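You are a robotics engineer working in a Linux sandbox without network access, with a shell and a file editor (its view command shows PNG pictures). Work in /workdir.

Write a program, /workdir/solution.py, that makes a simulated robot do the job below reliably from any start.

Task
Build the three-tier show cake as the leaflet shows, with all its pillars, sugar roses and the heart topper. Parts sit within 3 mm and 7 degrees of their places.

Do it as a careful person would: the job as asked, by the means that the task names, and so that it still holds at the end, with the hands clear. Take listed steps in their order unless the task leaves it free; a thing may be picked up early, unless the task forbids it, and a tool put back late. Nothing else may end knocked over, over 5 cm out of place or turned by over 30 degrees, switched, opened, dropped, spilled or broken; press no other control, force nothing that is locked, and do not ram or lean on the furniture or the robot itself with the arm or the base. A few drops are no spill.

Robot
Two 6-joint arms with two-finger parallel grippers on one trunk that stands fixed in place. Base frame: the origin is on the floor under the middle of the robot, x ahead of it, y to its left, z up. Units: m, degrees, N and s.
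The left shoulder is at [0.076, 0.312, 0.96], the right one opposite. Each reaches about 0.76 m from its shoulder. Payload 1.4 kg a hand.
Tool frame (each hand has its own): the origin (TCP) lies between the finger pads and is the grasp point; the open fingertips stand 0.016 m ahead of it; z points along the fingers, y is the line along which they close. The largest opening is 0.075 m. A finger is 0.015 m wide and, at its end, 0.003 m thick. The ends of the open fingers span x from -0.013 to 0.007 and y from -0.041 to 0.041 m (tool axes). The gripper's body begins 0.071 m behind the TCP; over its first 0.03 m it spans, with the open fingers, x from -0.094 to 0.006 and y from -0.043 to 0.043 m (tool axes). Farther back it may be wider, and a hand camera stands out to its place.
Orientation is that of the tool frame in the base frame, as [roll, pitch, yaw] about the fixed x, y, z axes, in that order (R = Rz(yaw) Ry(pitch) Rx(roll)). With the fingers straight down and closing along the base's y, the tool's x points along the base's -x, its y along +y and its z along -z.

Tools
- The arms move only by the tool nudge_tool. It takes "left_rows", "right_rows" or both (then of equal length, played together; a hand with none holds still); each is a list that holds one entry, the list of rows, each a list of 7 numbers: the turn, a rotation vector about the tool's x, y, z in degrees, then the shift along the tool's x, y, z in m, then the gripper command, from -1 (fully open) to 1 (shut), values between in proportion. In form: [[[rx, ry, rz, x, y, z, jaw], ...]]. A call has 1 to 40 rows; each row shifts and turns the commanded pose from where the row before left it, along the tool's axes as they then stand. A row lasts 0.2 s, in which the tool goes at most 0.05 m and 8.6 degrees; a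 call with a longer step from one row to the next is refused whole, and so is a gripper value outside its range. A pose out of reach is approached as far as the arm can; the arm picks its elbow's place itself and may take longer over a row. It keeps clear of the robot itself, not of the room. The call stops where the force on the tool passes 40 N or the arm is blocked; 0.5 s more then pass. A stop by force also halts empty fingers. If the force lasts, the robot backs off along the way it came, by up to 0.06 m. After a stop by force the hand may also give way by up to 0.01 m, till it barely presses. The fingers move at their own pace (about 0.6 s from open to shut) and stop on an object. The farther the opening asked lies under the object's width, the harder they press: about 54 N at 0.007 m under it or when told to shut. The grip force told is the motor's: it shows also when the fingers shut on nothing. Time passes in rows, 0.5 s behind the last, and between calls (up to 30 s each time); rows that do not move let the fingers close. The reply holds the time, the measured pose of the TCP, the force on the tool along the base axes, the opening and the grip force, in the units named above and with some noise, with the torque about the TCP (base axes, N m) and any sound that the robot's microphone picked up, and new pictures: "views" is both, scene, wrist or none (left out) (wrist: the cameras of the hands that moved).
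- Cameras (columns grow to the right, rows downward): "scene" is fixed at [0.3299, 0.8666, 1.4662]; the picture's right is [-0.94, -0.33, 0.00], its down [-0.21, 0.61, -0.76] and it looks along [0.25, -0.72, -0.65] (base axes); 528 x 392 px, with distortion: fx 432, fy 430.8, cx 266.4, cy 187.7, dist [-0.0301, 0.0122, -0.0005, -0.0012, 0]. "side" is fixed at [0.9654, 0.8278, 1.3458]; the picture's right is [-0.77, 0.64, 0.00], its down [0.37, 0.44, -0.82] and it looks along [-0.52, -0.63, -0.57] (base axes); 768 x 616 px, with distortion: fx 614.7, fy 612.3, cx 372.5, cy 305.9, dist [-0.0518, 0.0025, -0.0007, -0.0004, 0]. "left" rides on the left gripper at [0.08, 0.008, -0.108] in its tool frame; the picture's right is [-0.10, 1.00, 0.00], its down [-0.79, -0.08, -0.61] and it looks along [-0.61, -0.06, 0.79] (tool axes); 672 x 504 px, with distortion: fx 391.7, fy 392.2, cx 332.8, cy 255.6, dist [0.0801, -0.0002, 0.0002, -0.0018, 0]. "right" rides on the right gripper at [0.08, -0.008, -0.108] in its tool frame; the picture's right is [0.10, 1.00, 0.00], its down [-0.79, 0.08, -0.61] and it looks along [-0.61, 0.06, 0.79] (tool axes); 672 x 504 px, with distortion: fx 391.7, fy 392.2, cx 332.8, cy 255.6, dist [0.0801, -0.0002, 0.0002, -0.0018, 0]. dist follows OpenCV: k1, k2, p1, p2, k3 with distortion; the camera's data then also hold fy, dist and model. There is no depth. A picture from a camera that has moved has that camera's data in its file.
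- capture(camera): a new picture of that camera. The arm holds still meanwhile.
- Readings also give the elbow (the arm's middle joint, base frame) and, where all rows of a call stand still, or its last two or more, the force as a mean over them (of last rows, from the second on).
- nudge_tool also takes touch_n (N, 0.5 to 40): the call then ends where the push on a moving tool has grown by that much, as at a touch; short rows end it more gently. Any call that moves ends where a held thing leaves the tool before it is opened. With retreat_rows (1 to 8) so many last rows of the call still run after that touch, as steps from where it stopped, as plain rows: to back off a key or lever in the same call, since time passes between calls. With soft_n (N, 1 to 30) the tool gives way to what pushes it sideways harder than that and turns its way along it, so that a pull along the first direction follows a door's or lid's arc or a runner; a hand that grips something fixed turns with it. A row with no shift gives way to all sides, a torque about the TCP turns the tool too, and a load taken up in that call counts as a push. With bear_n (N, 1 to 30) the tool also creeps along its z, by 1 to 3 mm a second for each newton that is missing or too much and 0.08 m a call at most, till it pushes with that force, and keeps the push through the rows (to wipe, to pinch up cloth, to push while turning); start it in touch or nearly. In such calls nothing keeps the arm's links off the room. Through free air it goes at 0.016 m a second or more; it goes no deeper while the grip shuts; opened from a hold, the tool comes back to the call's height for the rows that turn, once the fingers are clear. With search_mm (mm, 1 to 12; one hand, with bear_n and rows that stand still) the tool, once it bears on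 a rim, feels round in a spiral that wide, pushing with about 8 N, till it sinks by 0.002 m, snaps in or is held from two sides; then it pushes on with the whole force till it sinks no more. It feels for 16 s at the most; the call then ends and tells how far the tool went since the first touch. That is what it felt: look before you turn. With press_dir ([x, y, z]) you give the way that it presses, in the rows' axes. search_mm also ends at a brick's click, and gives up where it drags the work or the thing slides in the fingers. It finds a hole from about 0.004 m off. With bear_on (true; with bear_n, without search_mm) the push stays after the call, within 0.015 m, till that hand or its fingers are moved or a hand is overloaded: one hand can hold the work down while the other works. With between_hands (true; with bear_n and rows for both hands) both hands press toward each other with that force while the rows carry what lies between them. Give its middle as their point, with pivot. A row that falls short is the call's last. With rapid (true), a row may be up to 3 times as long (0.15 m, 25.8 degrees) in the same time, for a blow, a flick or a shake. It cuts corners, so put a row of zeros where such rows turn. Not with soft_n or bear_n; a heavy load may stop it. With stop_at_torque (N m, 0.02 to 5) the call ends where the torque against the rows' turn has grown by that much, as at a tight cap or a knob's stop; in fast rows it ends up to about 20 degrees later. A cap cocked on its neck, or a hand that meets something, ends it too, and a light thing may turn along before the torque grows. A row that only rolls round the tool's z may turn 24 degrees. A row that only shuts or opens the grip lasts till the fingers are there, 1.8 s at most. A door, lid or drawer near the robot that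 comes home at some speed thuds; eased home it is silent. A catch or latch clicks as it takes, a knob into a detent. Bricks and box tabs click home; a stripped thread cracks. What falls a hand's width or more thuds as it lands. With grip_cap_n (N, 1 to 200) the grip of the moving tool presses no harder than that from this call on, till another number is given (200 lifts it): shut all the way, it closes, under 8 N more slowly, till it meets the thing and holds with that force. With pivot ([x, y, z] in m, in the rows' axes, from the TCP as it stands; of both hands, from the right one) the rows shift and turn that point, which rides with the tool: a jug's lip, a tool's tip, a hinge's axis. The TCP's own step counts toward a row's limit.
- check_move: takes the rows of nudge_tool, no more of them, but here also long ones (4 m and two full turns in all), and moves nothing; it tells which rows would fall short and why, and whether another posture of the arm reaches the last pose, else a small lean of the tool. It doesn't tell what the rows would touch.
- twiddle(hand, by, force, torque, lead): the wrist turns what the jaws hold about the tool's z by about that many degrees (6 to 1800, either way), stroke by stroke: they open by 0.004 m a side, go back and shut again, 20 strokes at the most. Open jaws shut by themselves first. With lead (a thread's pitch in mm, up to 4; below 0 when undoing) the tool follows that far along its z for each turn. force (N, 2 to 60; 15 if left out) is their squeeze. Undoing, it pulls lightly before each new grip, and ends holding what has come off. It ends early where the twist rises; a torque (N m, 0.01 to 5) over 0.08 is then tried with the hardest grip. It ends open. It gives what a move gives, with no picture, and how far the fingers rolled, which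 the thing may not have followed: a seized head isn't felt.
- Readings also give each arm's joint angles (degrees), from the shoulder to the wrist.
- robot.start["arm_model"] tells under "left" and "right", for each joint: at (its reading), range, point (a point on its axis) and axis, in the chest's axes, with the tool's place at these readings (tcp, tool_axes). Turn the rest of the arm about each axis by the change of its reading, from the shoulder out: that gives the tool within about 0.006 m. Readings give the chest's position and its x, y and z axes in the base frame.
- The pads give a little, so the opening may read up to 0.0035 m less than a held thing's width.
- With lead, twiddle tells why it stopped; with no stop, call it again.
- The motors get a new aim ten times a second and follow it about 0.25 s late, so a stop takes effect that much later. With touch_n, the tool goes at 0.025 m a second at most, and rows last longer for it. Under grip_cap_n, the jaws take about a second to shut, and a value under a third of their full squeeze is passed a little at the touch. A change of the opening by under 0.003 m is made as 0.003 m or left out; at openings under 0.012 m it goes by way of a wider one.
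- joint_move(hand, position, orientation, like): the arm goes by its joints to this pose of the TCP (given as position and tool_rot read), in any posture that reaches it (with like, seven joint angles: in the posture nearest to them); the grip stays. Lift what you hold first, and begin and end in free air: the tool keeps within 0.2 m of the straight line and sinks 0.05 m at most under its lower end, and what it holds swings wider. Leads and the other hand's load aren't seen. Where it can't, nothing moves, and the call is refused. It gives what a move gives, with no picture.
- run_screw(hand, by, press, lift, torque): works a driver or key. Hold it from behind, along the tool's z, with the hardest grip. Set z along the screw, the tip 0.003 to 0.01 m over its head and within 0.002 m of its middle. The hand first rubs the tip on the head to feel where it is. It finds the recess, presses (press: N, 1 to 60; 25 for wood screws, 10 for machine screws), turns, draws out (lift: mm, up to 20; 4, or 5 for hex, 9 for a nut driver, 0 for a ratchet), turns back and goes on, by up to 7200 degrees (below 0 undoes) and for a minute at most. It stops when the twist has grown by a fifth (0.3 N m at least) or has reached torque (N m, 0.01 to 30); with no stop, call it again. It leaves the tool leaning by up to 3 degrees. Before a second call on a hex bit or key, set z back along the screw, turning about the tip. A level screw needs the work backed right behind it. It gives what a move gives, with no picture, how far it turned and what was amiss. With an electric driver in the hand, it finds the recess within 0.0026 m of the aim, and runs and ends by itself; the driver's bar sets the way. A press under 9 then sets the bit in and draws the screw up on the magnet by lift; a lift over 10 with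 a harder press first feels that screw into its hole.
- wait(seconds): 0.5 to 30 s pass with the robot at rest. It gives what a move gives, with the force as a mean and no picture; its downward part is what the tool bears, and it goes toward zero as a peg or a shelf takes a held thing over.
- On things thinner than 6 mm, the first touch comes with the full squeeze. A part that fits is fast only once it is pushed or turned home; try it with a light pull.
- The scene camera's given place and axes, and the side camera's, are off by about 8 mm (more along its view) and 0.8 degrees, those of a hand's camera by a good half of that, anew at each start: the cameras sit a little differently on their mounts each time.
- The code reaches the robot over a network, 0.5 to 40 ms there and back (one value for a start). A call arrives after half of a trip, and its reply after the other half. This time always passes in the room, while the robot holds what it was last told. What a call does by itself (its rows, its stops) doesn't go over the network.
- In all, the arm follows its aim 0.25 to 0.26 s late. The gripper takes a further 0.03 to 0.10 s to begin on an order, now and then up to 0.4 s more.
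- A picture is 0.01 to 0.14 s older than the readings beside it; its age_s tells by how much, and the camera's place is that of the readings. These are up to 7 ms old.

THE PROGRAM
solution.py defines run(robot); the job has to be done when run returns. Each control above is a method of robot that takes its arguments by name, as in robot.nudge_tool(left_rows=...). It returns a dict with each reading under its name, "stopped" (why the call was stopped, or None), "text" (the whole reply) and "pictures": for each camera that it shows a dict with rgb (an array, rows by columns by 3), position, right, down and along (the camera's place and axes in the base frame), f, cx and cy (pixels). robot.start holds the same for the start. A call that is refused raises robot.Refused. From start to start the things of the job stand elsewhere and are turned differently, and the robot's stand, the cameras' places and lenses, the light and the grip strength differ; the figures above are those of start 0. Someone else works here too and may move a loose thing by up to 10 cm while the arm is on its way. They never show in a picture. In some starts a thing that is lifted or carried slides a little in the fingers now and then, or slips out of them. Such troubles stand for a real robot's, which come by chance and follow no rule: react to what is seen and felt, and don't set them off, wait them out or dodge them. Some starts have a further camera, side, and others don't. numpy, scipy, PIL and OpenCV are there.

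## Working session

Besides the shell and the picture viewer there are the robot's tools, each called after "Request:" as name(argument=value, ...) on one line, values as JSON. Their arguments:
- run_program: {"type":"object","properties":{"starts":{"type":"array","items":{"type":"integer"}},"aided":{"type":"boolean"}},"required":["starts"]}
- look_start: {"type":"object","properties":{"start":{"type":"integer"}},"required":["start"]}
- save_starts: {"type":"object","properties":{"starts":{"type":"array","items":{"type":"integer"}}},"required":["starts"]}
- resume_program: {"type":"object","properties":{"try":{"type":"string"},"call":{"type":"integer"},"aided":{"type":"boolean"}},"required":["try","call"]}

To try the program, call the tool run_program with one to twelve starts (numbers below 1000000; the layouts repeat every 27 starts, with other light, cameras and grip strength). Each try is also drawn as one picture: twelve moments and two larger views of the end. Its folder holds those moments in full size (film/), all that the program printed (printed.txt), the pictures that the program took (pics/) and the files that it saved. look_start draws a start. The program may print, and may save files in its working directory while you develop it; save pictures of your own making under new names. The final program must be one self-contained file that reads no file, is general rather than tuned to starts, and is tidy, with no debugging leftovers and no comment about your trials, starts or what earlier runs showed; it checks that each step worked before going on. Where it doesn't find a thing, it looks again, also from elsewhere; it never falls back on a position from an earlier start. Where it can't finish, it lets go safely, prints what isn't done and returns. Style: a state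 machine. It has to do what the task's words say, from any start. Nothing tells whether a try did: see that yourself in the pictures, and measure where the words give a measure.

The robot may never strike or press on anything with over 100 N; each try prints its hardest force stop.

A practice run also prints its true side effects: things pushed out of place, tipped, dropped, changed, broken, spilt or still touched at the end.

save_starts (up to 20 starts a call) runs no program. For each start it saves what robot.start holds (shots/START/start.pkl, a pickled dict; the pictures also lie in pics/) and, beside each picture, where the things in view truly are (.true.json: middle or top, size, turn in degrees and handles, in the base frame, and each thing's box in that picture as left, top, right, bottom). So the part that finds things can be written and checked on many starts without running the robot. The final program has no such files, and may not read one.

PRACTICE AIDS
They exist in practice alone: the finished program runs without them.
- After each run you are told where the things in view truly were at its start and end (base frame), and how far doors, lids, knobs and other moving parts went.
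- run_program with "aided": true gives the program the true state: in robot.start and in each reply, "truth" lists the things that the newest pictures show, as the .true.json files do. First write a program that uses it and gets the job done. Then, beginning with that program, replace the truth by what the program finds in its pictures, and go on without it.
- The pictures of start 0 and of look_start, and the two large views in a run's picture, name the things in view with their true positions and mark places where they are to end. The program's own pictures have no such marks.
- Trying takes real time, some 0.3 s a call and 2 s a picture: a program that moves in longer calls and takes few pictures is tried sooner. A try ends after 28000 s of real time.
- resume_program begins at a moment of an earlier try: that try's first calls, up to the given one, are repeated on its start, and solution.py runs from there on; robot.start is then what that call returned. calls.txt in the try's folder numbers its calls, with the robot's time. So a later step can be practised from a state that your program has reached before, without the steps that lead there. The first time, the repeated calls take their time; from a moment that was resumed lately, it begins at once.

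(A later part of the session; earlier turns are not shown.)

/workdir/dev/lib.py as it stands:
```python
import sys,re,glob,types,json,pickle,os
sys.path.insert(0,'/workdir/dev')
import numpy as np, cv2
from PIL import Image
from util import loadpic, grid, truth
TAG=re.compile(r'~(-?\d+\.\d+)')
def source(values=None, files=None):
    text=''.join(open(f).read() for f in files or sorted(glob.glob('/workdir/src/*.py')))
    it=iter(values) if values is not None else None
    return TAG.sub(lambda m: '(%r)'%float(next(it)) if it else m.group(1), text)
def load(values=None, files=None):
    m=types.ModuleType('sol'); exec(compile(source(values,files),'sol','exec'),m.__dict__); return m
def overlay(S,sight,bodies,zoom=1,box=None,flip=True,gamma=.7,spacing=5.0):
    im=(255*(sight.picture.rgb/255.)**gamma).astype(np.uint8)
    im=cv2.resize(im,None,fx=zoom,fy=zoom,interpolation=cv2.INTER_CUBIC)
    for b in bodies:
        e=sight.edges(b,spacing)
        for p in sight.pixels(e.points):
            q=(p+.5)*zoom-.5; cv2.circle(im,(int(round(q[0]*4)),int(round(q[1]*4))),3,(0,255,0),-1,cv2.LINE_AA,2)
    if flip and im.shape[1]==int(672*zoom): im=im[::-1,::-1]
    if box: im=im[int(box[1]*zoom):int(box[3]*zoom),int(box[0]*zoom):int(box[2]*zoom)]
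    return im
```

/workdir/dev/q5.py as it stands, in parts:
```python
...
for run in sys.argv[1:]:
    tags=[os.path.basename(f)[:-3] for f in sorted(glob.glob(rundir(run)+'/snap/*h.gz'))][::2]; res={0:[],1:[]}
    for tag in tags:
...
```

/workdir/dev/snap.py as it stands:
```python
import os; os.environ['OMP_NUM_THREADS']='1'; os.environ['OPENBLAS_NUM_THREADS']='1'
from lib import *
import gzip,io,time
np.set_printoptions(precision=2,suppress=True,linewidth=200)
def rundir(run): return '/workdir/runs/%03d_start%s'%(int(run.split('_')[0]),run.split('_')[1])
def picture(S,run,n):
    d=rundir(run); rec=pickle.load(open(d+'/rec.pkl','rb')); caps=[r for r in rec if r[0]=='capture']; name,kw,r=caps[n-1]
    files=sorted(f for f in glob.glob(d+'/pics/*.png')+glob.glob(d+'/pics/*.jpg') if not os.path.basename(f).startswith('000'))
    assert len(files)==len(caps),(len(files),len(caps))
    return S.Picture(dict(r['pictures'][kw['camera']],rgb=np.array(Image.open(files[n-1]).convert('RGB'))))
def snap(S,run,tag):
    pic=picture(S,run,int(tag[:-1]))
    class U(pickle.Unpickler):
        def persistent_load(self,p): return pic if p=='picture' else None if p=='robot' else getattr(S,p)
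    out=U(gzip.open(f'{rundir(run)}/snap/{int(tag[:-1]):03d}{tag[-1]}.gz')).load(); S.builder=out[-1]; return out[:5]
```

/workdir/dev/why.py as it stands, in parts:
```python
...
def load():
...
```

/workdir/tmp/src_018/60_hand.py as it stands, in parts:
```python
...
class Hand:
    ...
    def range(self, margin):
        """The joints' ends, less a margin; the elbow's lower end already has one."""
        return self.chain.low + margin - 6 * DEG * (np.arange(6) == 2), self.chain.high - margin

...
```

Request:
run_program(starts=[100,101,102,103,104,105,106,107,108,109,110,120])

```text
start 100: the program ran to its end; ended at 752 s after 552 calls; force stops 0; side effects: none; picture: runs/018_start100/film.png
truly, at the start (base frame, m): large dummy tier middle [0.593, 0.033, 0.783], turned -93.0 degrees; medium dummy tier middle [0.505, 0.448, 0.803], turned -46.0 degrees; small dummy tier middle [0.552, -0.357, 0.798], turned -70.0 degrees; long pillar middle [0.472, 0.273, 0.794], turned 90.0 degrees; short pillar middle [0.472, 0.217, 0.786], turned 90.0 degrees; long pillar middle [0.53, 0.273, 0.794], turned 90.0 degrees; short pillar middle [0.53, 0.217, 0.786], turned 90.0 degrees; long pillar middle [0.588, 0.273, 0.794], turned 90.0 degrees; short pillar middle [0.588, 0.217, 0.786], turned 90.0 degrees; pink sugar rose middle [0.454, -0.207, 0.774], turned -122.0 degrees; pink sugar rose middle [0.514, -0.153, 0.774], turned 138.0 degrees; pink sugar rose middle [0.57, -0.211, 0.774], turned -22.0 degrees; red sugar rose middle [0.456, -0.151, 0.778], turned 88.0 degrees; yellow sugar rose middle [0.512, -0.209, 0.774], turned -72.0 degrees; heart topper middle [0.572, -0.156, 0.793], turned -92.0 degrees; wooden riser middle [0.505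, 0.448, 0.758], turned 109.0 degrees
truly, at the end (base frame, m): large dummy tier middle [0.593, 0.033, 0.783], turned -93.0 degrees; medium dummy tier middle [0.594, 0.032, 0.916], turned -94.0 degrees; small dummy tier middle [0.594, 0.031, 1.023], turned -94.0 degrees; long pillar middle [0.639, 0.03, 0.845], turned 85.0 degrees; short pillar middle [0.628, 0.03, 0.965], turned 101.0 degrees; long pillar middle [0.573, 0.074, 0.845], turned 86.0 degrees; short pillar middle [0.579, 0.062, 0.965], turned 88.0 degrees; long pillar middle [0.568, -0.006, 0.845], turned 87.0 degrees; short pillar middle [0.575, 0.003, 0.965], turned 87.0 degrees; pink sugar rose middle [0.628, -0.036, 0.825], turned -124.0 degrees; pink sugar rose middle [0.637, 0.098, 0.825], turned 137.0 degrees; pink sugar rose middle [0.515, 0.038, 0.825], turned -24.0 degrees; red sugar rose middle [0.594, 0.033, 0.829], turned 86.0 degrees; yellow sugar rose middle [0.594, 0.033, 0.953], turned -74.0 degrees; heart topper middle [0.594, 0.03, 1.074], turned -93.0 degrees; wooden riser middle [0.505, 0.448, 0.758], turned 109.0 degrees
the cake is built
placed 14/14, 552 calls, 171 pictures, 1108 s

start 101: the program ran to its end; ended at 701 s after 524 calls; force stops 0; side effects: none; picture: runs/018_start101/film.png
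truly, at the start (base frame, m): large dummy tier middle [0.53, 0.033, 0.783], turned -94.0 degrees; medium dummy tier middle [0.531, 0.406, 0.803], turned -84.0 degrees; small dummy tier middle [0.644, -0.371, 0.798], turned -34.0 degrees; long pillar middle [0.472, 0.273, 0.794], turned 90.0 degrees; short pillar middle [0.472, 0.217, 0.786], turned 90.0 degrees; long pillar middle [0.53, 0.273, 0.794], turned 90.0 degrees; short pillar middle [0.53, 0.217, 0.786], turned 90.0 degrees; long pillar middle [0.588, 0.273, 0.794], turned 90.0 degrees; short pillar middle [0.588, 0.217, 0.786], turned 90.0 degrees; pink sugar rose middle [0.48, -0.204, 0.774], turned -118.0 degrees; pink sugar rose middle [0.536, -0.146, 0.774], turned 142.0 degrees; pink sugar rose middle [0.596, -0.2, 0.774], turned -18.0 degrees; red sugar rose middle [0.478, -0.148, 0.778], turned 92.0 degrees; yellow sugar rose middle [0.538, -0.202, 0.774], turned -68.0 degrees; heart topper middle [0.594, -0.144, 0.793], turned -88.0 degrees; wooden riser middle [0.531, 0.406, 0.758], turned 71.0 degrees
truly, at the end (base frame, m): large dummy tier middle [0.53, 0.033, 0.783], turned -94.0 degrees; medium dummy tier middle [0.531, 0.034, 0.916], turned -93.0 degrees; small dummy tier middle [0.531, 0.035, 1.023], turned 28.0 degrees; long pillar middle [0.576, 0.031, 0.845], turned 86.0 degrees; short pillar middle [0.565, 0.033, 0.965], turned 86.0 degrees; long pillar middle [0.51, 0.075, 0.845], turned 87.0 degrees; short pillar middle [0.515, 0.064, 0.965], turned 88.0 degrees; long pillar middle [0.505, -0.005, 0.845], turned 87.0 degrees; short pillar middle [0.512, 0.005, 0.965], turned 88.0 degrees; pink sugar rose middle [0.573, 0.099, 0.825], turned -124.0 degrees; pink sugar rose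 middle [0.565, -0.036, 0.825], turned 136.0 degrees; pink sugar rose middle [0.453, 0.038, 0.825], turned -24.0 degrees; red sugar rose middle [0.53, 0.034, 0.829], turned 87.0 degrees; yellow sugar rose middle [0.531, 0.035, 0.953], turned -72.0 degrees; heart topper middle [0.531, 0.035, 1.074], turned -93.0 degrees; wooden riser middle [0.531, 0.406, 0.758], turned 71.0 degrees
the cake is built
placed 14/14, 524 calls, 180 pictures, 1071 s

start 102: the program ran to its end; ended at 781 s after 583 calls; force stops 0; side effects: none; picture: runs/018_start102/film.png
truly, at the start (base frame, m): large dummy tier middle [0.584, 0.023, 0.783], turned -85.0 degrees; medium dummy tier middle [0.638, 0.434, 0.803], turned -91.0 degrees; small dummy tier middle [0.636, -0.35, 0.798], turned -64.0 degrees; long pillar middle [0.435, 0.259, 0.794], turned 93.0 degrees; short pillar middle [0.439, 0.203, 0.786], turned 93.0 degrees; long pillar middle [0.493, 0.262, 0.794], turned 93.0 degrees; short pillar middle [0.497, 0.206, 0.786], turned 93.0 degrees; long pillar middle [0.551, 0.266, 0.794], turned 93.0 degrees; short pillar middle [0.554, 0.21, 0.786], turned 93.0 degrees; pink sugar rose middle [0.472, -0.213, 0.774], turned -120.0 degrees; pink sugar rose middle [0.53, -0.157, 0.774], turned 140.0 degrees; pink sugar rose middle [0.588, -0.213, 0.774], turned -20.0 degrees; red sugar rose middle [0.472, -0.157, 0.778], turned 90.0 degrees; yellow sugar rose middle [0.53, -0.213, 0.774], turned -70.0 degrees; heart topper middle [0.588, -0.157, 0.793], turned -90.0 degrees; pillar rack middle [0.495, 0.234, 0.758], turned -87.0 degrees
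truly, at the end (base frame, m): large dummy tier middle [0.584, 0.023, 0.783], turned -85.0 degrees; medium dummy tier middle [0.584, 0.023, 0.916], turned -84.0 degrees; small dummy tier middle [0.584, 0.024, 1.023], turned -85.0 degrees; long pillar middle [0.63, 0.027, 0.845], turned 94.0 degrees; short pillar middle [0.618, 0.026, 0.965], turned 116.0 degrees; long pillar middle [0.557, 0.06, 0.845], turned 95.0 degrees; short pillar middle [0.564, 0.051, 0.965], turned 97.0 degrees; long pillar middle [0.564, -0.02, 0.845], turned 95.0 degrees; short pillar middle [0.57, -0.008, 0.965], turned 96.0 degrees; pink sugar rose middle [0.616, 0.094, 0.825], turned -114.0 degrees; pink sugar rose middle [0.629, -0.041, 0.825], turned 146.0 degrees; pink sugar rose middle [0.506, 0.015, 0.825], turned -15.0 degrees; red sugar rose middle [0.584, 0.023, 0.829], turned 95.0 degrees; yellow sugar rose middle [0.585, 0.022, 0.953], turned -65.0 degrees; heart topper middle [0.584, 0.024, 1.074], turned -85.0 degrees; pillar rack middle [0.495, 0.234, 0.758], turned -87.0 degrees
the cake is built
placed 14/14, 583 calls, 190 pictures, 1255 s

start 103: the program ran to its end; ended at 704 s after 519 calls; force stops 0; side effects: none; picture: runs/018_start103/film.png
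truly, at the start (base frame, m): large dummy tier middle [0.54, 0.021, 0.783], turned -95.0 degrees; medium dummy tier middle [0.526, 0.426, 0.803], turned -46.0 degrees; small dummy tier middle [0.602, -0.337, 0.798], turned -57.0 degrees; long pillar middle [0.457, 0.269, 0.794], turned 90.0 degrees; short pillar middle [0.458, 0.213, 0.786], turned 90.0 degrees; long pillar middle [0.515, 0.27, 0.794], turned 90.0 degrees; short pillar middle [0.516, 0.214, 0.786], turned 90.0 degrees; long pillar middle [0.573, 0.27, 0.794], turned 90.0 degrees; short pillar middle [0.574, 0.214, 0.786], turned 90.0 degrees; pink sugar rose middle [0.472, -0.213, 0.774], turned -120.0 degrees; pink sugar rose middle [0.53, -0.157, 0.774], turned 140.0 degrees; pink sugar rose middle [0.588, -0.213, 0.774], turned -20.0 degrees; red sugar rose middle [0.472, -0.157, 0.778], turned 90.0 degrees; yellow sugar rose middle [0.53, -0.213, 0.774], turned -70.0 degrees; heart topper middle [0.588, -0.157, 0.793], turned -90.0 degrees; wooden riser middle [0.526, 0.426, 0.758], turned 109.0 degrees
truly, at the end (base frame, m): large dummy tier middle [0.54, 0.021, 0.783], turned -95.0 degrees; medium dummy tier middle [0.541, 0.021, 0.916], turned -95.0 degrees; small dummy tier middle [0.541, 0.021, 1.023], turned -96.0 degrees; long pillar middle [0.587, 0.017, 0.845], turned 86.0 degrees; short pillar middle [0.575, 0.018, 0.965], turned 85.0 degrees; long pillar middle [0.521, 0.063, 0.845], turned 85.0 degrees; short pillar middle [0.526, 0.052, 0.965], turned 86.0 degrees; long pillar middle [0.514, -0.017, 0.845], turned 85.0 degrees; short pillar middle [0.521, -0.007, 0.965], turned 85.0 degrees; pink sugar rose middle [0.585, 0.086, 0.825], turned -127.0 degrees; pink sugar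 rose middle [0.574, -0.049, 0.825], turned 134.0 degrees; pink sugar rose middle [0.462, 0.028, 0.825], turned -25.0 degrees; red sugar rose middle [0.541, 0.022, 0.829], turned 85.0 degrees; yellow sugar rose middle [0.541, 0.022, 0.953], turned -73.0 degrees; heart topper middle [0.54, 0.022, 1.074], turned -95.0 degrees; wooden riser middle [0.526, 0.426, 0.758], turned 109.0 degrees
the cake is built
placed 14/14, 519 calls, 178 pictures, 1109 s

start 104: the program ran to its end; ended at 744 s after 565 calls; force stops 0; side effects: none; picture: runs/018_start104/film.png
truly, at the start (base frame, m): large dummy tier middle [0.556, 0.026, 0.783], turned -96.0 degrees; medium dummy tier middle [0.627, 0.415, 0.803], turned -82.0 degrees; small dummy tier middle [0.553, -0.357, 0.798], turned -33.0 degrees; long pillar middle [0.472, 0.273, 0.794], turned 90.0 degrees; short pillar middle [0.472, 0.217, 0.786], turned 90.0 degrees; long pillar middle [0.53, 0.273, 0.794], turned 90.0 degrees; short pillar middle [0.53, 0.217, 0.786], turned 90.0 degrees; long pillar middle [0.588, 0.273, 0.794], turned 90.0 degrees; short pillar middle [0.588, 0.217, 0.786], turned 90.0 degrees; pink sugar rose middle [0.472, -0.213, 0.774], turned -120.0 degrees; pink sugar rose middle [0.53, -0.157, 0.774], turned 140.0 degrees; pink sugar rose middle [0.588, -0.213, 0.774], turned -20.0 degrees; red sugar rose middle [0.472, -0.157, 0.778], turned 90.0 degrees; yellow sugar rose middle [0.53, -0.213, 0.774], turned -70.0 degrees; heart topper middle [0.588, -0.157, 0.793], turned -90.0 degrees; wooden riser middle [0.553, -0.357, 0.758], turned 122.0 degrees
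truly, at the end (base frame, m): large dummy tier middle [0.556, 0.026, 0.783], turned -96.0 degrees; medium dummy tier middle [0.556, 0.027, 0.916], turned -95.0 degrees; small dummy tier middle [0.556, 0.027, 1.023], turned 25.0 degrees; long pillar middle [0.602, 0.022, 0.845], turned 85.0 degrees; short pillar middle [0.59, 0.024, 0.965], turned 84.0 degrees; long pillar middle [0.537, 0.068, 0.845], turned 84.0 degrees; short pillar middle [0.542, 0.058, 0.965], turned 85.0 degrees; long pillar middle [0.53, -0.011, 0.845], turned 85.0 degrees; short pillar middle [0.537, -0.001, 0.965], turned 89.0 degrees; pink sugar rose middle [0.602, 0.089, 0.825], turned -127.0 degrees; pink sugar rose middle [0.589, -0.044, 0.825], turned 134.0 degrees; pink sugar rose middle [0.479, 0.035, 0.825], turned -26.0 degrees; red sugar rose middle [0.557, 0.027, 0.829], turned 84.0 degrees; yellow sugar rose middle [0.557, 0.027, 0.953], turned -75.0 degrees; heart topper middle [0.556, 0.028, 1.074], turned -94.0 degrees; wooden riser middle [0.552, -0.357, 0.758], turned 123.0 degrees
the cake is built
placed 14/14, 565 calls, 188 pictures, 1175 s

start 105: the program ran to its end; ended at 736 s after 541 calls; force stops 0; side effects: none; picture: runs/018_start105/film.png
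truly, at the start (base frame, m): large dummy tier middle [0.61, 0.029, 0.783], turned -81.0 degrees; medium dummy tier middle [0.661, 0.412, 0.803], turned -89.0 degrees; small dummy tier middle [0.476, -0.322, 0.798], turned -79.0 degrees; long pillar middle [0.472, 0.273, 0.794], turned 90.0 degrees; short pillar middle [0.472, 0.217, 0.786], turned 90.0 degrees; long pillar middle [0.53, 0.273, 0.794], turned 90.0 degrees; short pillar middle [0.53, 0.217, 0.786], turned 90.0 degrees; long pillar middle [0.588, 0.273, 0.794], turned 90.0 degrees; short pillar middle [0.588, 0.217, 0.786], turned 90.0 degrees; pink sugar rose middle [0.472, -0.213, 0.774], turned -120.0 degrees; pink sugar rose middle [0.53, -0.157, 0.774], turned 140.0 degrees; pink sugar rose middle [0.588, -0.213, 0.774], turned -20.0 degrees; red sugar rose middle [0.472, -0.157, 0.778], turned 90.0 degrees; yellow sugar rose middle [0.53, -0.213, 0.774], turned -70.0 degrees; heart topper middle [0.588, -0.157, 0.793], turned -90.0 degrees; wooden riser middle [0.476, -0.322, 0.758], turned 76.0 degrees
truly, at the end (base frame, m): large dummy tier middle [0.61, 0.029, 0.783], turned -81.0 degrees; medium dummy tier middle [0.611, 0.028, 0.916], turned -81.0 degrees; small dummy tier middle [0.61, 0.029, 1.023], turned -81.0 degrees; long pillar middle [0.656, 0.035, 0.845], turned 99.0 degrees; short pillar middle [0.644, 0.033, 0.965], turned 98.0 degrees; long pillar middle [0.582, 0.064, 0.845], turned 99.0 degrees; short pillar middle [0.589, 0.055, 0.965], turned 98.0 degrees; long pillar middle [0.594, -0.015, 0.845], turned 115.0 degrees; short pillar middle [0.598, -0.004, 0.965], turned 101.0 degrees; pink sugar rose middle [0.639, 0.101, 0.825], turned -92.0 degrees; pink sugar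 rose middle [0.66, -0.032, 0.825], turned 149.0 degrees; pink sugar rose middle [0.534, 0.017, 0.825], turned -11.0 degrees; red sugar rose middle [0.611, 0.028, 0.829], turned 99.0 degrees; yellow sugar rose middle [0.611, 0.028, 0.953], turned -41.0 degrees; heart topper middle [0.609, 0.029, 1.074], turned -80.0 degrees; wooden riser middle [0.475, -0.322, 0.758], turned 76.0 degrees
the cake is built
placed 14/14, 541 calls, 178 pictures, 1169 s

start 106: the program ran to its end; ended at 754 s after 558 calls; force stops 0; side effects: none; picture: runs/018_start106/film.png
truly, at the start (base frame, m): large dummy tier middle [0.549, 0.043, 0.783], turned -92.0 degrees; medium dummy tier middle [0.548, 0.423, 0.803], turned -100.0 degrees; small dummy tier middle [0.492, -0.336, 0.798], turned -79.0 degrees; long pillar middle [0.472, 0.273, 0.794], turned 90.0 degrees; short pillar middle [0.472, 0.217, 0.786], turned 90.0 degrees; long pillar middle [0.53, 0.273, 0.794], turned 90.0 degrees; short pillar middle [0.53, 0.217, 0.786], turned 90.0 degrees; long pillar middle [0.588, 0.273, 0.794], turned 90.0 degrees; short pillar middle [0.588, 0.217, 0.786], turned 90.0 degrees; pink sugar rose middle [0.492, -0.203, 0.774], turned -117.0 degrees; pink sugar rose middle [0.547, -0.144, 0.774], turned 143.0 degrees; pink sugar rose middle [0.608, -0.197, 0.774], turned -17.0 degrees; red sugar rose middle [0.489, -0.147, 0.778], turned 93.0 degrees; yellow sugar rose middle [0.55, -0.2, 0.774], turned -67.0 degrees; heart topper middle [0.605, -0.141, 0.793], turned -87.0 degrees; wooden riser middle [0.492, -0.336, 0.758], turned 76.0 degrees
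truly, at the end (base frame, m): large dummy tier middle [0.55, 0.044, 0.783], turned -92.0 degrees; medium dummy tier middle [0.549, 0.043, 0.916], turned -92.0 degrees; small dummy tier middle [0.549, 0.043, 1.023], turned -92.0 degrees; long pillar middle [0.595, 0.042, 0.845], turned 88.0 degrees; short pillar middle [0.583, 0.042, 0.965], turned 89.0 degrees; long pillar middle [0.528, 0.084, 0.845], turned 89.0 degrees; short pillar middle [0.533, 0.073, 0.965], turned 89.0 degrees; long pillar middle [0.525, 0.004, 0.845], turned 89.0 degrees; short pillar middle [0.531, 0.014, 0.965], turned 88.0 degrees; pink sugar rose middle [0.591, 0.11, 0.825], turned -124.0 degrees; pink sugar rose middle [0.587, -0.025, 0.825], turned 138.0 degrees; pink sugar rose middle [0.472, 0.046, 0.825], turned -22.0 degrees; red sugar rose middle [0.55, 0.045, 0.829], turned 88.0 degrees; yellow sugar rose middle [0.549, 0.044, 0.953], turned -67.0 degrees; heart topper middle [0.548, 0.043, 1.074], turned -92.0 degrees; wooden riser middle [0.492, -0.336, 0.758], turned 76.0 degrees
the cake is built
placed 14/14, 558 calls, 186 pictures, 1169 s

start 107: the program ran to its end; ended at 718 s after 522 calls; force stops 0; side effects: none; picture: runs/018_start107/film.png
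truly, at the start (base frame, m): large dummy tier middle [0.609, 0.039, 0.783], turned -95.0 degrees; medium dummy tier middle [0.483, 0.451, 0.803], turned -28.0 degrees; small dummy tier middle [0.63, -0.367, 0.798], turned -33.0 degrees; long pillar middle [0.472, 0.273, 0.794], turned 90.0 degrees; short pillar middle [0.472, 0.217, 0.786], turned 90.0 degrees; long pillar middle [0.53, 0.273, 0.794], turned 90.0 degrees; short pillar middle [0.53, 0.217, 0.786], turned 90.0 degrees; long pillar middle [0.588, 0.273, 0.794], turned 90.0 degrees; short pillar middle [0.588, 0.217, 0.786], turned 90.0 degrees; pink sugar rose middle [0.48, -0.207, 0.774], turned -121.0 degrees; pink sugar rose middle [0.539, -0.153, 0.774], turned 139.0 degrees; pink sugar rose middle [0.596, -0.21, 0.774], turned -21.0 degrees; red sugar rose middle [0.481, -0.151, 0.778], turned 89.0 degrees; yellow sugar rose middle [0.538, -0.209, 0.774], turned -71.0 degrees; heart topper middle [0.597, -0.154, 0.793], turned -91.0 degrees; wooden riser middle [0.483, 0.451, 0.758], turned 127.0 degrees
truly, at the end (base frame, m): large dummy tier middle [0.609, 0.039, 0.783], turned -95.0 degrees; medium dummy tier middle [0.61, 0.039, 0.916], turned -95.0 degrees; small dummy tier middle [0.61, 0.04, 1.023], turned -96.0 degrees; long pillar middle [0.656, 0.035, 0.845], turned 85.0 degrees; short pillar middle [0.644, 0.037, 0.965], turned 99.0 degrees; long pillar middle [0.59, 0.081, 0.845], turned 85.0 degrees; short pillar middle [0.596, 0.07, 0.965], turned 85.0 degrees; long pillar middle [0.584, 0.001, 0.845], turned 84.0 degrees; short pillar middle [0.591, 0.011, 0.965], turned 111.0 degrees; pink sugar rose middle [0.643, -0.031, 0.825], turned -125.0 degrees; pink sugar rose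 middle [0.655, 0.103, 0.825], turned 140.0 degrees; pink sugar rose middle [0.532, 0.046, 0.825], turned -25.0 degrees; red sugar rose middle [0.609, 0.04, 0.829], turned 86.0 degrees; yellow sugar rose middle [0.61, 0.04, 0.953], turned -75.0 degrees; heart topper middle [0.61, 0.04, 1.074], turned -96.0 degrees; wooden riser middle [0.483, 0.451, 0.758], turned 127.0 degrees
the cake is built
placed 14/14, 522 calls, 174 pictures, 1125 s

start 108: the program ran to its end; ended at 737 s after 536 calls; force stops 0; side effects: none; picture: runs/018_start108/film.png
truly, at the start (base frame, m): large dummy tier middle [0.609, 0.034, 0.783], turned -94.0 degrees; medium dummy tier middle [0.57, 0.42, 0.803], turned -61.0 degrees; small dummy tier middle [0.478, -0.335, 0.798], turned -43.0 degrees; long pillar middle [0.469, 0.271, 0.794], turned 87.0 degrees; short pillar middle [0.466, 0.215, 0.786], turned 87.0 degrees; long pillar middle [0.527, 0.268, 0.794], turned 87.0 degrees; short pillar middle [0.524, 0.212, 0.786], turned 87.0 degrees; long pillar middle [0.584, 0.265, 0.794], turned 87.0 degrees; short pillar middle [0.581, 0.209, 0.786], turned 87.0 degrees; pink sugar rose middle [0.472, -0.213, 0.774], turned -120.0 degrees; pink sugar rose middle [0.53, -0.157, 0.774], turned 140.0 degrees; pink sugar rose middle [0.588, -0.213, 0.774], turned -20.0 degrees; red sugar rose middle [0.472, -0.157, 0.778], turned 90.0 degrees; yellow sugar rose middle [0.53, -0.213, 0.774], turned -70.0 degrees; heart topper middle [0.588, -0.157, 0.793], turned -90.0 degrees; wooden riser middle [0.478, -0.335, 0.758], turned 112.0 degrees
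truly, at the end (base frame, m): large dummy tier middle [0.609, 0.034, 0.783], turned -94.0 degrees; medium dummy tier middle [0.609, 0.033, 0.916], turned -93.0 degrees; small dummy tier middle [0.609, 0.033, 1.023], turned -94.0 degrees; long pillar middle [0.655, 0.031, 0.845], turned 86.0 degrees; short pillar middle [0.643, 0.031, 0.965], turned 100.0 degrees; long pillar middle [0.589, 0.075, 0.845], turned 87.0 degrees; short pillar middle [0.594, 0.063, 0.965], turned 86.0 degrees; long pillar middle [0.583, -0.005, 0.845], turned 86.0 degrees; short pillar middle [0.591, 0.005, 0.965], turned 112.0 degrees; pink sugar rose middle [0.644, -0.035, 0.825], turned -124.0 degrees; pink sugar rose middle [0.653, 0.099, 0.825], turned 147.0 degrees; pink sugar rose middle [0.531, 0.039, 0.825], turned -24.0 degrees; red sugar rose middle [0.609, 0.035, 0.829], turned 86.0 degrees; yellow sugar rose middle [0.609, 0.034, 0.953], turned -59.0 degrees; heart topper middle [0.61, 0.034, 1.074], turned -94.0 degrees; wooden riser middle [0.478, -0.335, 0.758], turned 112.0 degrees
the cake is built
placed 14/14, 536 calls, 182 pictures, 1147 s

start 109: the program ran to its end; ended at 771 s after 565 calls; force stops 0; side effects: none; picture: runs/018_start109/film.png
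truly, at the start (base frame, m): large dummy tier middle [0.604, 0.025, 0.783], turned -89.0 degrees; medium dummy tier middle [0.535, 0.451, 0.803], turned -47.0 degrees; small dummy tier middle [0.688, -0.341, 0.798], turned -41.0 degrees; long pillar middle [0.458, 0.268, 0.794], turned 92.0 degrees; short pillar middle [0.46, 0.212, 0.786], turned 92.0 degrees; long pillar middle [0.516, 0.27, 0.794], turned 92.0 degrees; short pillar middle [0.518, 0.214, 0.786], turned 92.0 degrees; long pillar middle [0.574, 0.272, 0.794], turned 92.0 degrees; short pillar middle [0.576, 0.216, 0.786], turned 92.0 degrees; pink sugar rose middle [0.453, -0.2, 0.774], turned -121.0 degrees; pink sugar rose middle [0.512, -0.144, 0.774], turned 139.0 degrees; pink sugar rose middle [0.569, -0.201, 0.774], turned -21.0 degrees; red sugar rose middle [0.454, -0.144, 0.778], turned 89.0 degrees; yellow sugar rose middle [0.511, -0.2, 0.774], turned -71.0 degrees; heart topper middle [0.57, -0.145, 0.793], turned -91.0 degrees; wooden riser middle [0.535, 0.451, 0.758], turned 108.0 degrees
truly, at the end (base frame, m): large dummy tier middle [0.604, 0.025, 0.783], turned -89.0 degrees; medium dummy tier middle [0.605, 0.025, 0.916], turned -90.0 degrees; small dummy tier middle [0.605, 0.026, 1.023], turned -90.0 degrees; long pillar middle [0.65, 0.025, 0.845], turned 90.0 degrees; short pillar middle [0.639, 0.026, 0.965], turned 110.0 degrees; long pillar middle [0.581, 0.065, 0.845], turned 91.0 degrees; short pillar middle [0.588, 0.055, 0.965], turned 92.0 degrees; long pillar middle [0.582, -0.015, 0.845], turned 91.0 degrees; short pillar middle [0.588, -0.004, 0.965], turned 90.0 degrees; pink sugar rose middle [0.644, -0.042, 0.825], turned -119.0 degrees; pink sugar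 rose middle [0.643, 0.093, 0.825], turned 142.0 degrees; pink sugar rose middle [0.526, 0.025, 0.825], turned -18.0 degrees; red sugar rose middle [0.604, 0.026, 0.829], turned 92.0 degrees; yellow sugar rose middle [0.605, 0.026, 0.953], turned -70.0 degrees; heart topper middle [0.605, 0.025, 1.074], turned -90.0 degrees; wooden riser middle [0.535, 0.451, 0.758], turned 107.0 degrees
the cake is built
placed 14/14, 565 calls, 179 pictures, 1173 s

start 110: the program ran to its end; ended at 739 s after 550 calls; force stops 0; side effects: none; picture: runs/018_start110/film.png
truly, at the start (base frame, m): large dummy tier middle [0.568, 0.03, 0.783], turned -89.0 degrees; medium dummy tier middle [0.485, 0.44, 0.803], turned -76.0 degrees; small dummy tier middle [0.601, -0.324, 0.798], turned -71.0 degrees; long pillar middle [0.444, 0.264, 0.794], turned 91.0 degrees; short pillar middle [0.445, 0.208, 0.786], turned 91.0 degrees; long pillar middle [0.502, 0.265, 0.794], turned 91.0 degrees; short pillar middle [0.503, 0.209, 0.786], turned 91.0 degrees; long pillar middle [0.56, 0.266, 0.794], turned 91.0 degrees; short pillar middle [0.561, 0.21, 0.786], turned 91.0 degrees; pink sugar rose middle [0.482, -0.202, 0.774], turned -119.0 degrees; pink sugar rose middle [0.538, -0.144, 0.774], turned 141.0 degrees; pink sugar rose middle [0.598, -0.199, 0.774], turned -19.0 degrees; red sugar rose middle [0.48, -0.146, 0.778], turned 91.0 degrees; yellow sugar rose middle [0.54, -0.2, 0.774], turned -69.0 degrees; heart topper middle [0.596, -0.143, 0.793], turned -89.0 degrees; pillar rack middle [0.502, 0.237, 0.758], turned -89.0 degrees
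truly, at the end (base frame, m): large dummy tier middle [0.569, 0.03, 0.783], turned -89.0 degrees; medium dummy tier middle [0.569, 0.03, 0.916], turned -89.0 degrees; small dummy tier middle [0.569, 0.031, 1.023], turned -89.0 degrees; long pillar middle [0.615, 0.031, 0.845], turned 90.0 degrees; short pillar middle [0.603, 0.031, 0.965], turned 86.0 degrees; long pillar middle [0.545, 0.07, 0.845], turned 92.0 degrees; short pillar middle [0.551, 0.06, 0.965], turned 91.0 degrees; long pillar middle [0.546, -0.01, 0.845], turned 91.0 degrees; short pillar middle [0.552, 0.001, 0.965], turned 92.0 degrees; pink sugar rose middle [0.607, 0.099, 0.825], turned -120.0 degrees; pink sugar rose middle [0.609, -0.037, 0.825], turned 141.0 degrees; pink sugar rose middle [0.491, 0.029, 0.825], turned -20.0 degrees; red sugar rose middle [0.569, 0.031, 0.829], turned 90.0 degrees; yellow sugar rose middle [0.569, 0.031, 0.953], turned -69.0 degrees; heart topper middle [0.569, 0.032, 1.074], turned -89.0 degrees; pillar rack middle [0.502, 0.237, 0.758], turned -89.0 degrees
the cake is built
placed 14/14, 550 calls, 176 pictures, 1151 s

start 120: the program ran to its end; ended at 716 s after 514 calls; force stops 0; side effects: none; picture: runs/018_start120/film.png
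truly, at the start (base frame, m): large dummy tier middle [0.559, 0.043, 0.783], turned -88.0 degrees; medium dummy tier middle [0.526, 0.44, 0.803], turned -100.0 degrees; small dummy tier middle [0.448, -0.297, 0.798], turned -87.0 degrees; long pillar middle [0.472, 0.273, 0.794], turned 90.0 degrees; short pillar middle [0.472, 0.217, 0.786], turned 90.0 degrees; long pillar middle [0.53, 0.273, 0.794], turned 90.0 degrees; short pillar middle [0.53, 0.217, 0.786], turned 90.0 degrees; long pillar middle [0.588, 0.273, 0.794], turned 90.0 degrees; short pillar middle [0.588, 0.217, 0.786], turned 90.0 degrees; pink sugar rose middle [0.471, -0.193, 0.774], turned -117.0 degrees; pink sugar rose middle [0.526, -0.134, 0.774], turned 143.0 degrees; pink sugar rose middle [0.587, -0.187, 0.774], turned -17.0 degrees; red sugar rose middle [0.468, -0.137, 0.778], turned 93.0 degrees; yellow sugar rose middle [0.529, -0.19, 0.774], turned -67.0 degrees; heart topper middle [0.584, -0.131, 0.793], turned -87.0 degrees; wooden riser middle [0.448, -0.297, 0.758], turned 68.0 degrees
truly, at the end (base frame, m): large dummy tier middle [0.559, 0.043, 0.783], turned -88.0 degrees; medium dummy tier middle [0.56, 0.043, 0.916], turned -88.0 degrees; small dummy tier middle [0.56, 0.044, 1.023], turned -88.0 degrees; long pillar middle [0.606, 0.045, 0.845], turned 92.0 degrees; short pillar middle [0.594, 0.044, 0.965], turned 93.0 degrees; long pillar middle [0.535, 0.082, 0.845], turned 92.0 degrees; short pillar middle [0.542, 0.072, 0.965], turned 95.0 degrees; long pillar middle [0.538, 0.002, 0.845], turned 93.0 degrees; short pillar middle [0.544, 0.013, 0.965], turned 94.0 degrees; pink sugar rose middle [0.601, -0.022, 0.825], turned -118.0 degrees; pink sugar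 rose middle [0.597, 0.113, 0.825], turned 142.0 degrees; pink sugar rose middle [0.481, 0.041, 0.825], turned -17.0 degrees; red sugar rose middle [0.559, 0.044, 0.829], turned 92.0 degrees; yellow sugar rose middle [0.561, 0.044, 0.953], turned -47.0 degrees; heart topper middle [0.559, 0.044, 1.074], turned -87.0 degrees; wooden riser middle [0.448, -0.297, 0.758], turned 69.0 degrees
the cake is built
placed 14/14, 514 calls, 179 pictures, 1126 s
```

```bash
cd /workdir; ls runs/018_start100 runs/018_start100/film | head -50; python3 dev/rep.py 018 260 | cut -c1-300; grep "sits" runs/018_start100/log.txt | cut -c1-120; python3 - <<'E'
import pickle
rec=pickle.load(open('runs/017_start5/rec.pkl','rb'))
t=[r[2]['truth'] for r in rec if r[2].get('truth')][-1]
print(t[:2])
E
```

```text
runs/018_start100:
calls.txt
film
film.png
log.txt
ov
pics
printed.txt
rec.pkl
snap
solution.py

runs/018_start100/film:
00_0s.png
01_42s.png
02_67s.png
03_106s.png
04_135s.png
05_191s.png
06_238s.png
07_328s.png
08_414s.png
09_570s.png
10_668s.png
11_752s.png
start100 END 14 {} minshare 0.74 maxoff 1.1 | 
start101 END 14 {} minshare 0.18 maxoff 0.9 | 
start102 END 14 {} minshare 0.71 maxoff 0.8 | rrr:align5 spl:align5
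start103 END 14 {} minshare 0.12 maxoff 1.3 | 
start104 END 14 {} minshare 0.75 maxoff 1.0 | 
start105 END 14 {} minshare 0.79 maxoff 0.9 | 
start106 END 14 {} minshare 0.74 maxoff 1.0 | mtl:slid6/4°p95 hrt:slid5/6°p180
start107 END 14 {} minshare 0.76 maxoff 1.0 | str:slid5/3°p146 hlt:slid5/6°p168
start108 END 14 {} minshare 0.14 maxoff 0.9 | prr:align5
start109 END 14 {} minshare 0.70 maxoff 1.2 | 
start110 END 14 {} minshare 0.75 maxoff 0.8 | 
start120 END 14 {} minshare 0.24 maxoff 0.9 | str:slid5/5°p155 hlt:align6
   sits red rose left True ['1.00'] off [0.4, -0.0, -0.8] lean 0.3 yaw -0.1
   sits pink rose right True ['1.00'] off [0.2, -0.5, 0.6] lean 0.4 yaw -0.0
   sits pink rose left True ['1.00'] off [-0.1, -0.1, -0.4] lean 0.1 yaw 0.2
   sits pink rose left True ['1.00'] off [0.1, 0.2, -0.3] lean 0.2 yaw -0.0
   sits long pillar right True ['0.86'] off [-0.1, -0.9, 0.4] lean 0.7 yaw 0.1
   sits long pillar right True ['0.69'] off [-0.2, -0.7, 0.3] lean 0.7 yaw 0.1
   sits long pillar right True ['0.84'] off [0.2, -0.7, 0.1] lean 0.6 yaw 0.1
   sits medium tier right True ['0.93'] off [0.9, -0.1, -0.3] lean 0.2 yaw -0.0
   sits yellow rose left True ['1.00'] off [0.4, 0.2, -0.4] lean 0.4 yaw 0.2
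   sits short pillar right True ['0.86'] off [-0.7, -0.7, 0.5] lean 1.1 yaw -0.2
   sits short pillar right True ['0.80'] off [-0.2, -0.9, 0.5] lean 0.9 yaw 0.1
   sits short pillar right True ['0.86'] off [-0.2, -0.5, 0.5] lean 0.2 yaw -0.1
   sits small tier left True ['0.91'] off [-0.1, -0.9, -0.0] lean 0.6 yaw 0.1
   sits heart right True ['0.93'] off [0.4, 0.0, -0.2] lean 0.4 yaw 1.2
[{'name': 'large dummy tier', 'centre': [0.582, 0.028, 0.783], 'size': [0.25, 0.25, 0.087], 'yaw': -93.0, 'tilt': 0, 'foot_top_z': [0.74, 0.827]}, {'name': 'medium dummy tier', 'centre': [0.581, 0.028, 0.916], 'size': [0.164, 0.164, 0.077], 'yaw': -92.0, 'tilt': 0, 'foot_top_z': [0.878, 0.955]}]
```

```bash
cd /workdir && cat > dev/q12.py <<'E'
from snap import *
import glob,re; S=load()
for run in sorted(glob.glob(f'runs/017_start*'))+['runs/018_start100','runs/018_start101']:
    f=sorted(glob.glob(run+'/snap/*h.gz'))[-1]
    b,*_=snap(S,run[5:].replace('start',''),os.path.basename(f)[:4])
    rec=pickle.load(open(run+'/rec.pkl','rb')); T=[r[2]['truth'] for r in rec if r[2].get('truth')]; t={}
    for x in T[-6:]:
        for y in x: t[y['name'].split()[0]]=np.array(y['centre'][:2])*1e3
    d=lambda p:((p.pose-b.large.pose)[:2,3]*1e3).round(1)
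    lp=np.mean([d(p) for p in b.parts if p.name=='long pillar'],0); sp=np.mean([d(p) for p in b.parts if p.name=='short pillar'],0)
    print(run[5:],'belief lp',lp.round(1),'med',d(b.medium),'sp',sp.round(1),'small',d(b.small),'truth',[ (t[k]-t['large']).round().astype(int).tolist() for k in('medium','small','heart')] if t else '')
E
python3 dev/q12.py
```

```text
017_start12 belief lp [ 0.  -0.4] med [0.1 0. ] sp [-0.5 -0.3] small [-103.4 -344. ] truth [[0, 0], [-109, -345], [25, -174]]
017_start17 belief lp [ 0.1 -0.2] med [ 0.2 -0.1] sp [ 0.1 -0.1] small [-0.1  0.6] truth [[0, -1], [0, -1], [0, 0]]
017_start22 belief lp [ 0.1 -0.3] med [ 0.7 -0. ] sp [ 0.7 -0.2] small [0.7 0.3] truth [[1, 0], [1, -1], [0, 0]]
017_start23 belief lp [ 0.2 -0.2] med [-0.4 -0.1] sp [-0.5 -0.2] small [-0.5  0.6] truth [[0, 1], [0, 1], [0, 2]]
017_start24 belief lp [-0.1 -0.3] med [ 0.3 -0.1] sp [ 0.2 -0.2] small [-0.4  0.2] truth [[1, 0], [0, 0], [0, 1]]
017_start25 belief lp [ 0.  -0.2] med [ 0.1 -0. ] sp [ 0.1 -0.1] small [-0.3  0.1] truth [[1, -1], [1, -1], [1, 0]]
017_start26 belief lp [ 0.1 -0.2] med [-0.1 -0.5] sp [-0.1 -0.8] small [-0.6  0.2] truth [[0, -1], [0, 0], [-1, 1]]
017_start3 belief lp [ 0.2 -0.2] med [0.4 0.3] sp [0.3 0. ] small [-0.1  0.4] truth [[0, 0], [0, -1], [-1, 0]]
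017_start4 belief lp [-0.1 -0.2] med [-0.3  0.1] sp [-0.5 -0.1] small [-0.5  0.5] truth [[-1, -1], [0, -1], [-1, 0]]
017_start5 belief lp [-0.  -0.3] med [-0.1  0.1] sp [-0.2 -0.3] small [-0.1 -0. ] truth [[-1, 0], [0, -1], [1, -1]]
017_start8 belief lp [ 0.1 -0.2] med [-0.2 -0. ] sp [-0.3  0.1] small [-0.2  0.7] truth [[1, 0], [1, 1], [0, 2]]
017_start9 belief lp [ 0.1 -0.3] med [0.4 0.8] sp [0.2 0.6] small [-0.6  0.5] truth [[0, 0], [-1, -1], [-1, -2]]
018_start100 belief lp [ 0.1 -0.5] med [ 0.7 -0.3] sp [ 0.5 -0.4] small [ 0.3 -0.8] truth 
018_start101 belief lp [ 0.1 -0.4] med [0.2 0.8] sp [0.2 0.5] small [0.5 1.3] truth 
```

```bash
cd /workdir && ls tmp/*leaf* tmp/*.png 2>/dev/null | head -20; ls start0 start0/pics; cat shots/0/pics/000_scene.true.json | python3 -c "
import json,sys
d=json.load(sys.stdin)
d=d if isinstance(d,list) else d.get('things',d)
for t in d: print({k:v for k,v in t.items() if k not in('box',)})" | cut -c1-200 | head -24; python3 - <<'E'
import pickle
s=pickle.load(open('/workdir/shots/0/start.pkl','rb')); print(s.keys()); print(s.get('text','')[:1500])
E
```

```text
tmp/a.png
tmp/b.png
tmp/m0.png
tmp/m1.png
tmp/m2.png
tmp/o.png
start0:
pics

start0/pics:
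000_left.json
000_left.png
000_right.json
000_right.png
000_scene.json
000_scene.png
000_side.json
000_side.png
{'name': 'large dummy tier', 'centre': [0.609, 0.034, 0.783], 'size': [0.25, 0.25, 0.087], 'yaw': -94.0, 'tilt': 0, 'foot_top_z': [0.74, 0.827]}
{'name': 'medium dummy tier', 'centre': [0.57, 0.42, 0.803], 'size': [0.164, 0.164, 0.077], 'yaw': -61.0, 'tilt': 0, 'foot_top_z': [0.765, 0.842]}
{'name': 'small dummy tier', 'centre': [0.478, -0.335, 0.798], 'size': [0.116, 0.116, 0.067], 'yaw': -43.0, 'tilt': 0, 'foot_top_z': [0.765, 0.832]}
{'name': 'long pillar', 'centre': [0.469, 0.271, 0.794], 'size': [0.024, 0.024, 0.088], 'yaw': 87.0, 'tilt': 0, 'foot_top_z': [0.75, 0.838]}
{'name': 'short pillar', 'centre': [0.466, 0.215, 0.786], 'size': [0.024, 0.024, 0.072], 'yaw': 87.0, 'tilt': 0, 'foot_top_z': [0.75, 0.822]}
{'name': 'long pillar', 'centre': [0.527, 0.268, 0.794], 'size': [0.024, 0.024, 0.088], 'yaw': 87.0, 'tilt': 0, 'foot_top_z': [0.75, 0.838]}
{'name': 'short pillar', 'centre': [0.524, 0.212, 0.786], 'size': [0.024, 0.024, 0.072], 'yaw': 87.0, 'tilt': 0, 'foot_top_z': [0.75, 0.822]}
{'name': 'long pillar', 'centre': [0.584, 0.265, 0.794], 'size': [0.024, 0.024, 0.088], 'yaw': 87.0, 'tilt': 0, 'foot_top_z': [0.75, 0.838]}
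{'name': 'short pillar', 'centre': [0.581, 0.209, 0.786], 'size': [0.024, 0.024, 0.072], 'yaw': 87.0, 'tilt': 0, 'foot_top_z': [0.75, 0.822]}
{'name': 'pink sugar rose', 'centre': [0.472, -0.213, 0.774], 'size': [0.026, 0.026, 0.041], 'yaw': -120.0, 'tilt': 0, 'foot_top_z': [0.754, 0.795]}
{'name': 'pink sugar rose', 'centre': [0.53, -0.157, 0.774], 'size': [0.026, 0.026, 0.041], 'yaw': 140.0, 'tilt': 0, 'foot_top_z': [0.754, 0.795]}
{'name': 'pink sugar rose', 'centre': [0.588, -0.213, 0.774], 'size': [0.026, 0.026, 0.041], 'yaw': -20.0, 'tilt': 0, 'foot_top_z': [0.754, 0.795]}
{'name': 'red sugar rose', 'centre': [0.472, -0.157, 0.778], 'size': [0.036, 0.036, 0.048], 'yaw': 90.0, 'tilt': 0, 'foot_top_z': [0.754, 0.802]}
{'name': 'yellow sugar rose', 'centre': [0.53, -0.213, 0.774], 'size': [0.026, 0.026, 0.041], 'yaw': -70.0, 'tilt': 0, 'foot_top_z': [0.754, 0.795]}
{'name': 'heart topper', 'centre': [0.588, -0.157, 0.793], 'size': [0.048, 0.018, 0.077], 'yaw': -90.0, 'tilt': 0, 'foot_top_z': [0.754, 0.831]}
{'name': 'wooden riser', 'centre': [0.478, -0.335, 0.758], 'size': [0.052, 0.052, 0.036], 'yaw': 112.0, 'tilt': 0, 'foot_top_z': [0.74, 0.776]}
dict_keys(['stopped', 'text', 'clock', 'left_position', 'left_tool_rot', 'left_contact_force', 'left_ft_torque', 'left_finger_gap', 'left_grip_force', 'left_joint angles', 'left_elbow', 'right_position', 'right_tool_rot', 'right_contact_force', 'right_ft_torque', 'right_finger_gap', 'right_grip_force', 'right_joint angles', 'right_elbow', 'chest position', 'chest axes', 'pictures', 'arm_model'])
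clock: 0.0
left_position: [0.2546, 0.4769, 0.9889]
left_tool_rot: [179.1, 0.3, -179.8]
left_contact_force: [0.3, 0.7, -0.3]
left_ft_torque: [0.02, 0.0, 0.01]
left_finger_gap: 0.0749
left_grip_force: 0.1
left_joint angles: [-36.3, 4.6, 0.0, 97.6, 76.9, 90.5, -36.1]
left_elbow: [0.0931, 0.324, 1.223]
right_position: [0.2686, -0.4508, 0.9872]
right_tool_rot: [-178.8, -0.3, 179.9]
right_contact_force: [0.3, -0.2, 0.0]
right_ft_torque: [0.01, -0.04, 0.03]
right_finger_gap: 0.0749
right_grip_force: 0.0
right_joint angles: [-30.1, 4.5, 0.0, 98.3, 76.9, 91.2, -30.1]
right_elbow: [0.0951, -0.3199, 1.2229]
chest position: [-0.0, 0.0, 0.96]
chest axes: [[1.0, 0.0, 0.0], [0.0, 1.0, 0.0], [0.0, 0.0, 1.0]]
```

```bash
cd /workdir && python3 - <<'E'
import glob,cv2,numpy as np
from PIL import Image
fs=sorted(glob.glob('runs/018_start10[0-3]/pics/*'))
print(len(fs),fs[:6])
sel=[f for f in sorted(glob.glob('runs/018_start104/pics/*')) if not f.split('/')[-1].startswith('000')]
ims=[cv2.resize(cv2.imread(f)[::-1,::-1],(224,168)) for f in sel[0:186:6]][:30]
for i,im in enumerate(ims): cv2.putText(im,str(i*6),(2,14),0,.5,(0,255,255),1)
cv2.imwrite('tmp/o.png',np.vstack([np.hstack(ims[i:i+6]) for i in range(0,30,6)]))
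E
```

```text
1470 ['runs/018_start100/pics/000_left.json', 'runs/018_start100/pics/000_left.png', 'runs/018_start100/pics/000_right.json', 'runs/018_start100/pics/000_right.png', 'runs/018_start100/pics/000_scene.json', 'runs/018_start100/pics/000_scene.png']Traceback (most recent call last):
  File "<stdin>", line 6, in <module>
TypeError: 'NoneType' object is not subscriptable
```

View /workdir/tmp/o.png

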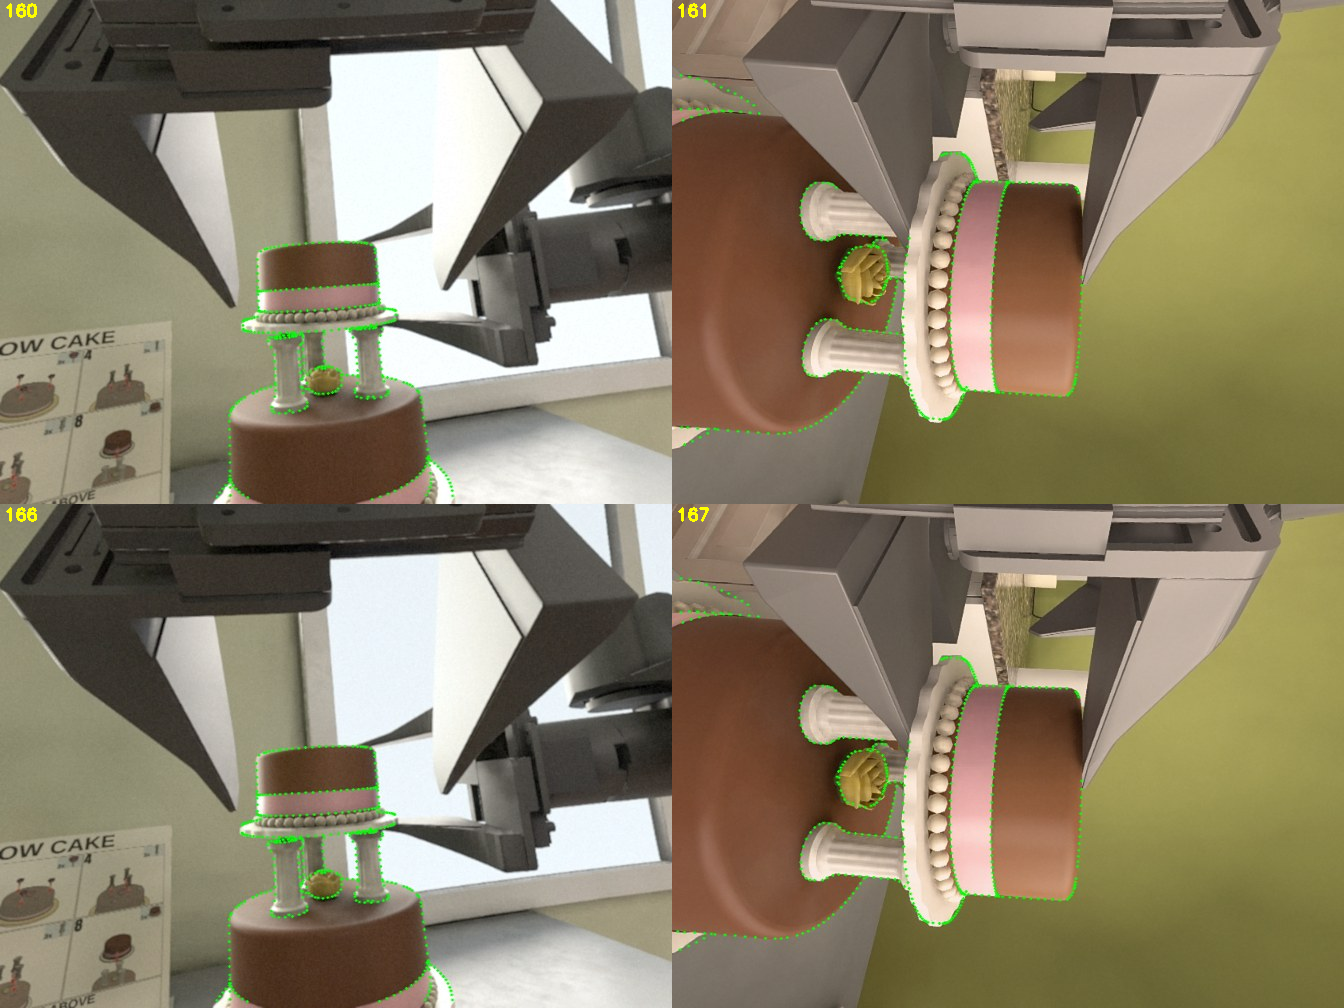

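```bash
cd /workdir && python3 - <<'E'
import glob,cv2,numpy as np
sel=[f for f in sorted(glob.glob('runs/018_start104/pics/*.png')) if not f.split('/')[-1].startswith('000')]
ims=[cv2.resize(cv2.imread(f)[::-1,::-1],(224,168)) for f in sel[0:186:6]][:30]
for i,im in enumerate(ims): cv2.putText(im,str(i*6),(2,14),0,.5,(0,255,255),1)
cv2.imwrite('tmp/o.png',np.vstack([np.hstack(ims[i:i+6]) for i in range(0,30,6)]))
E
```

```text
(no output)
```

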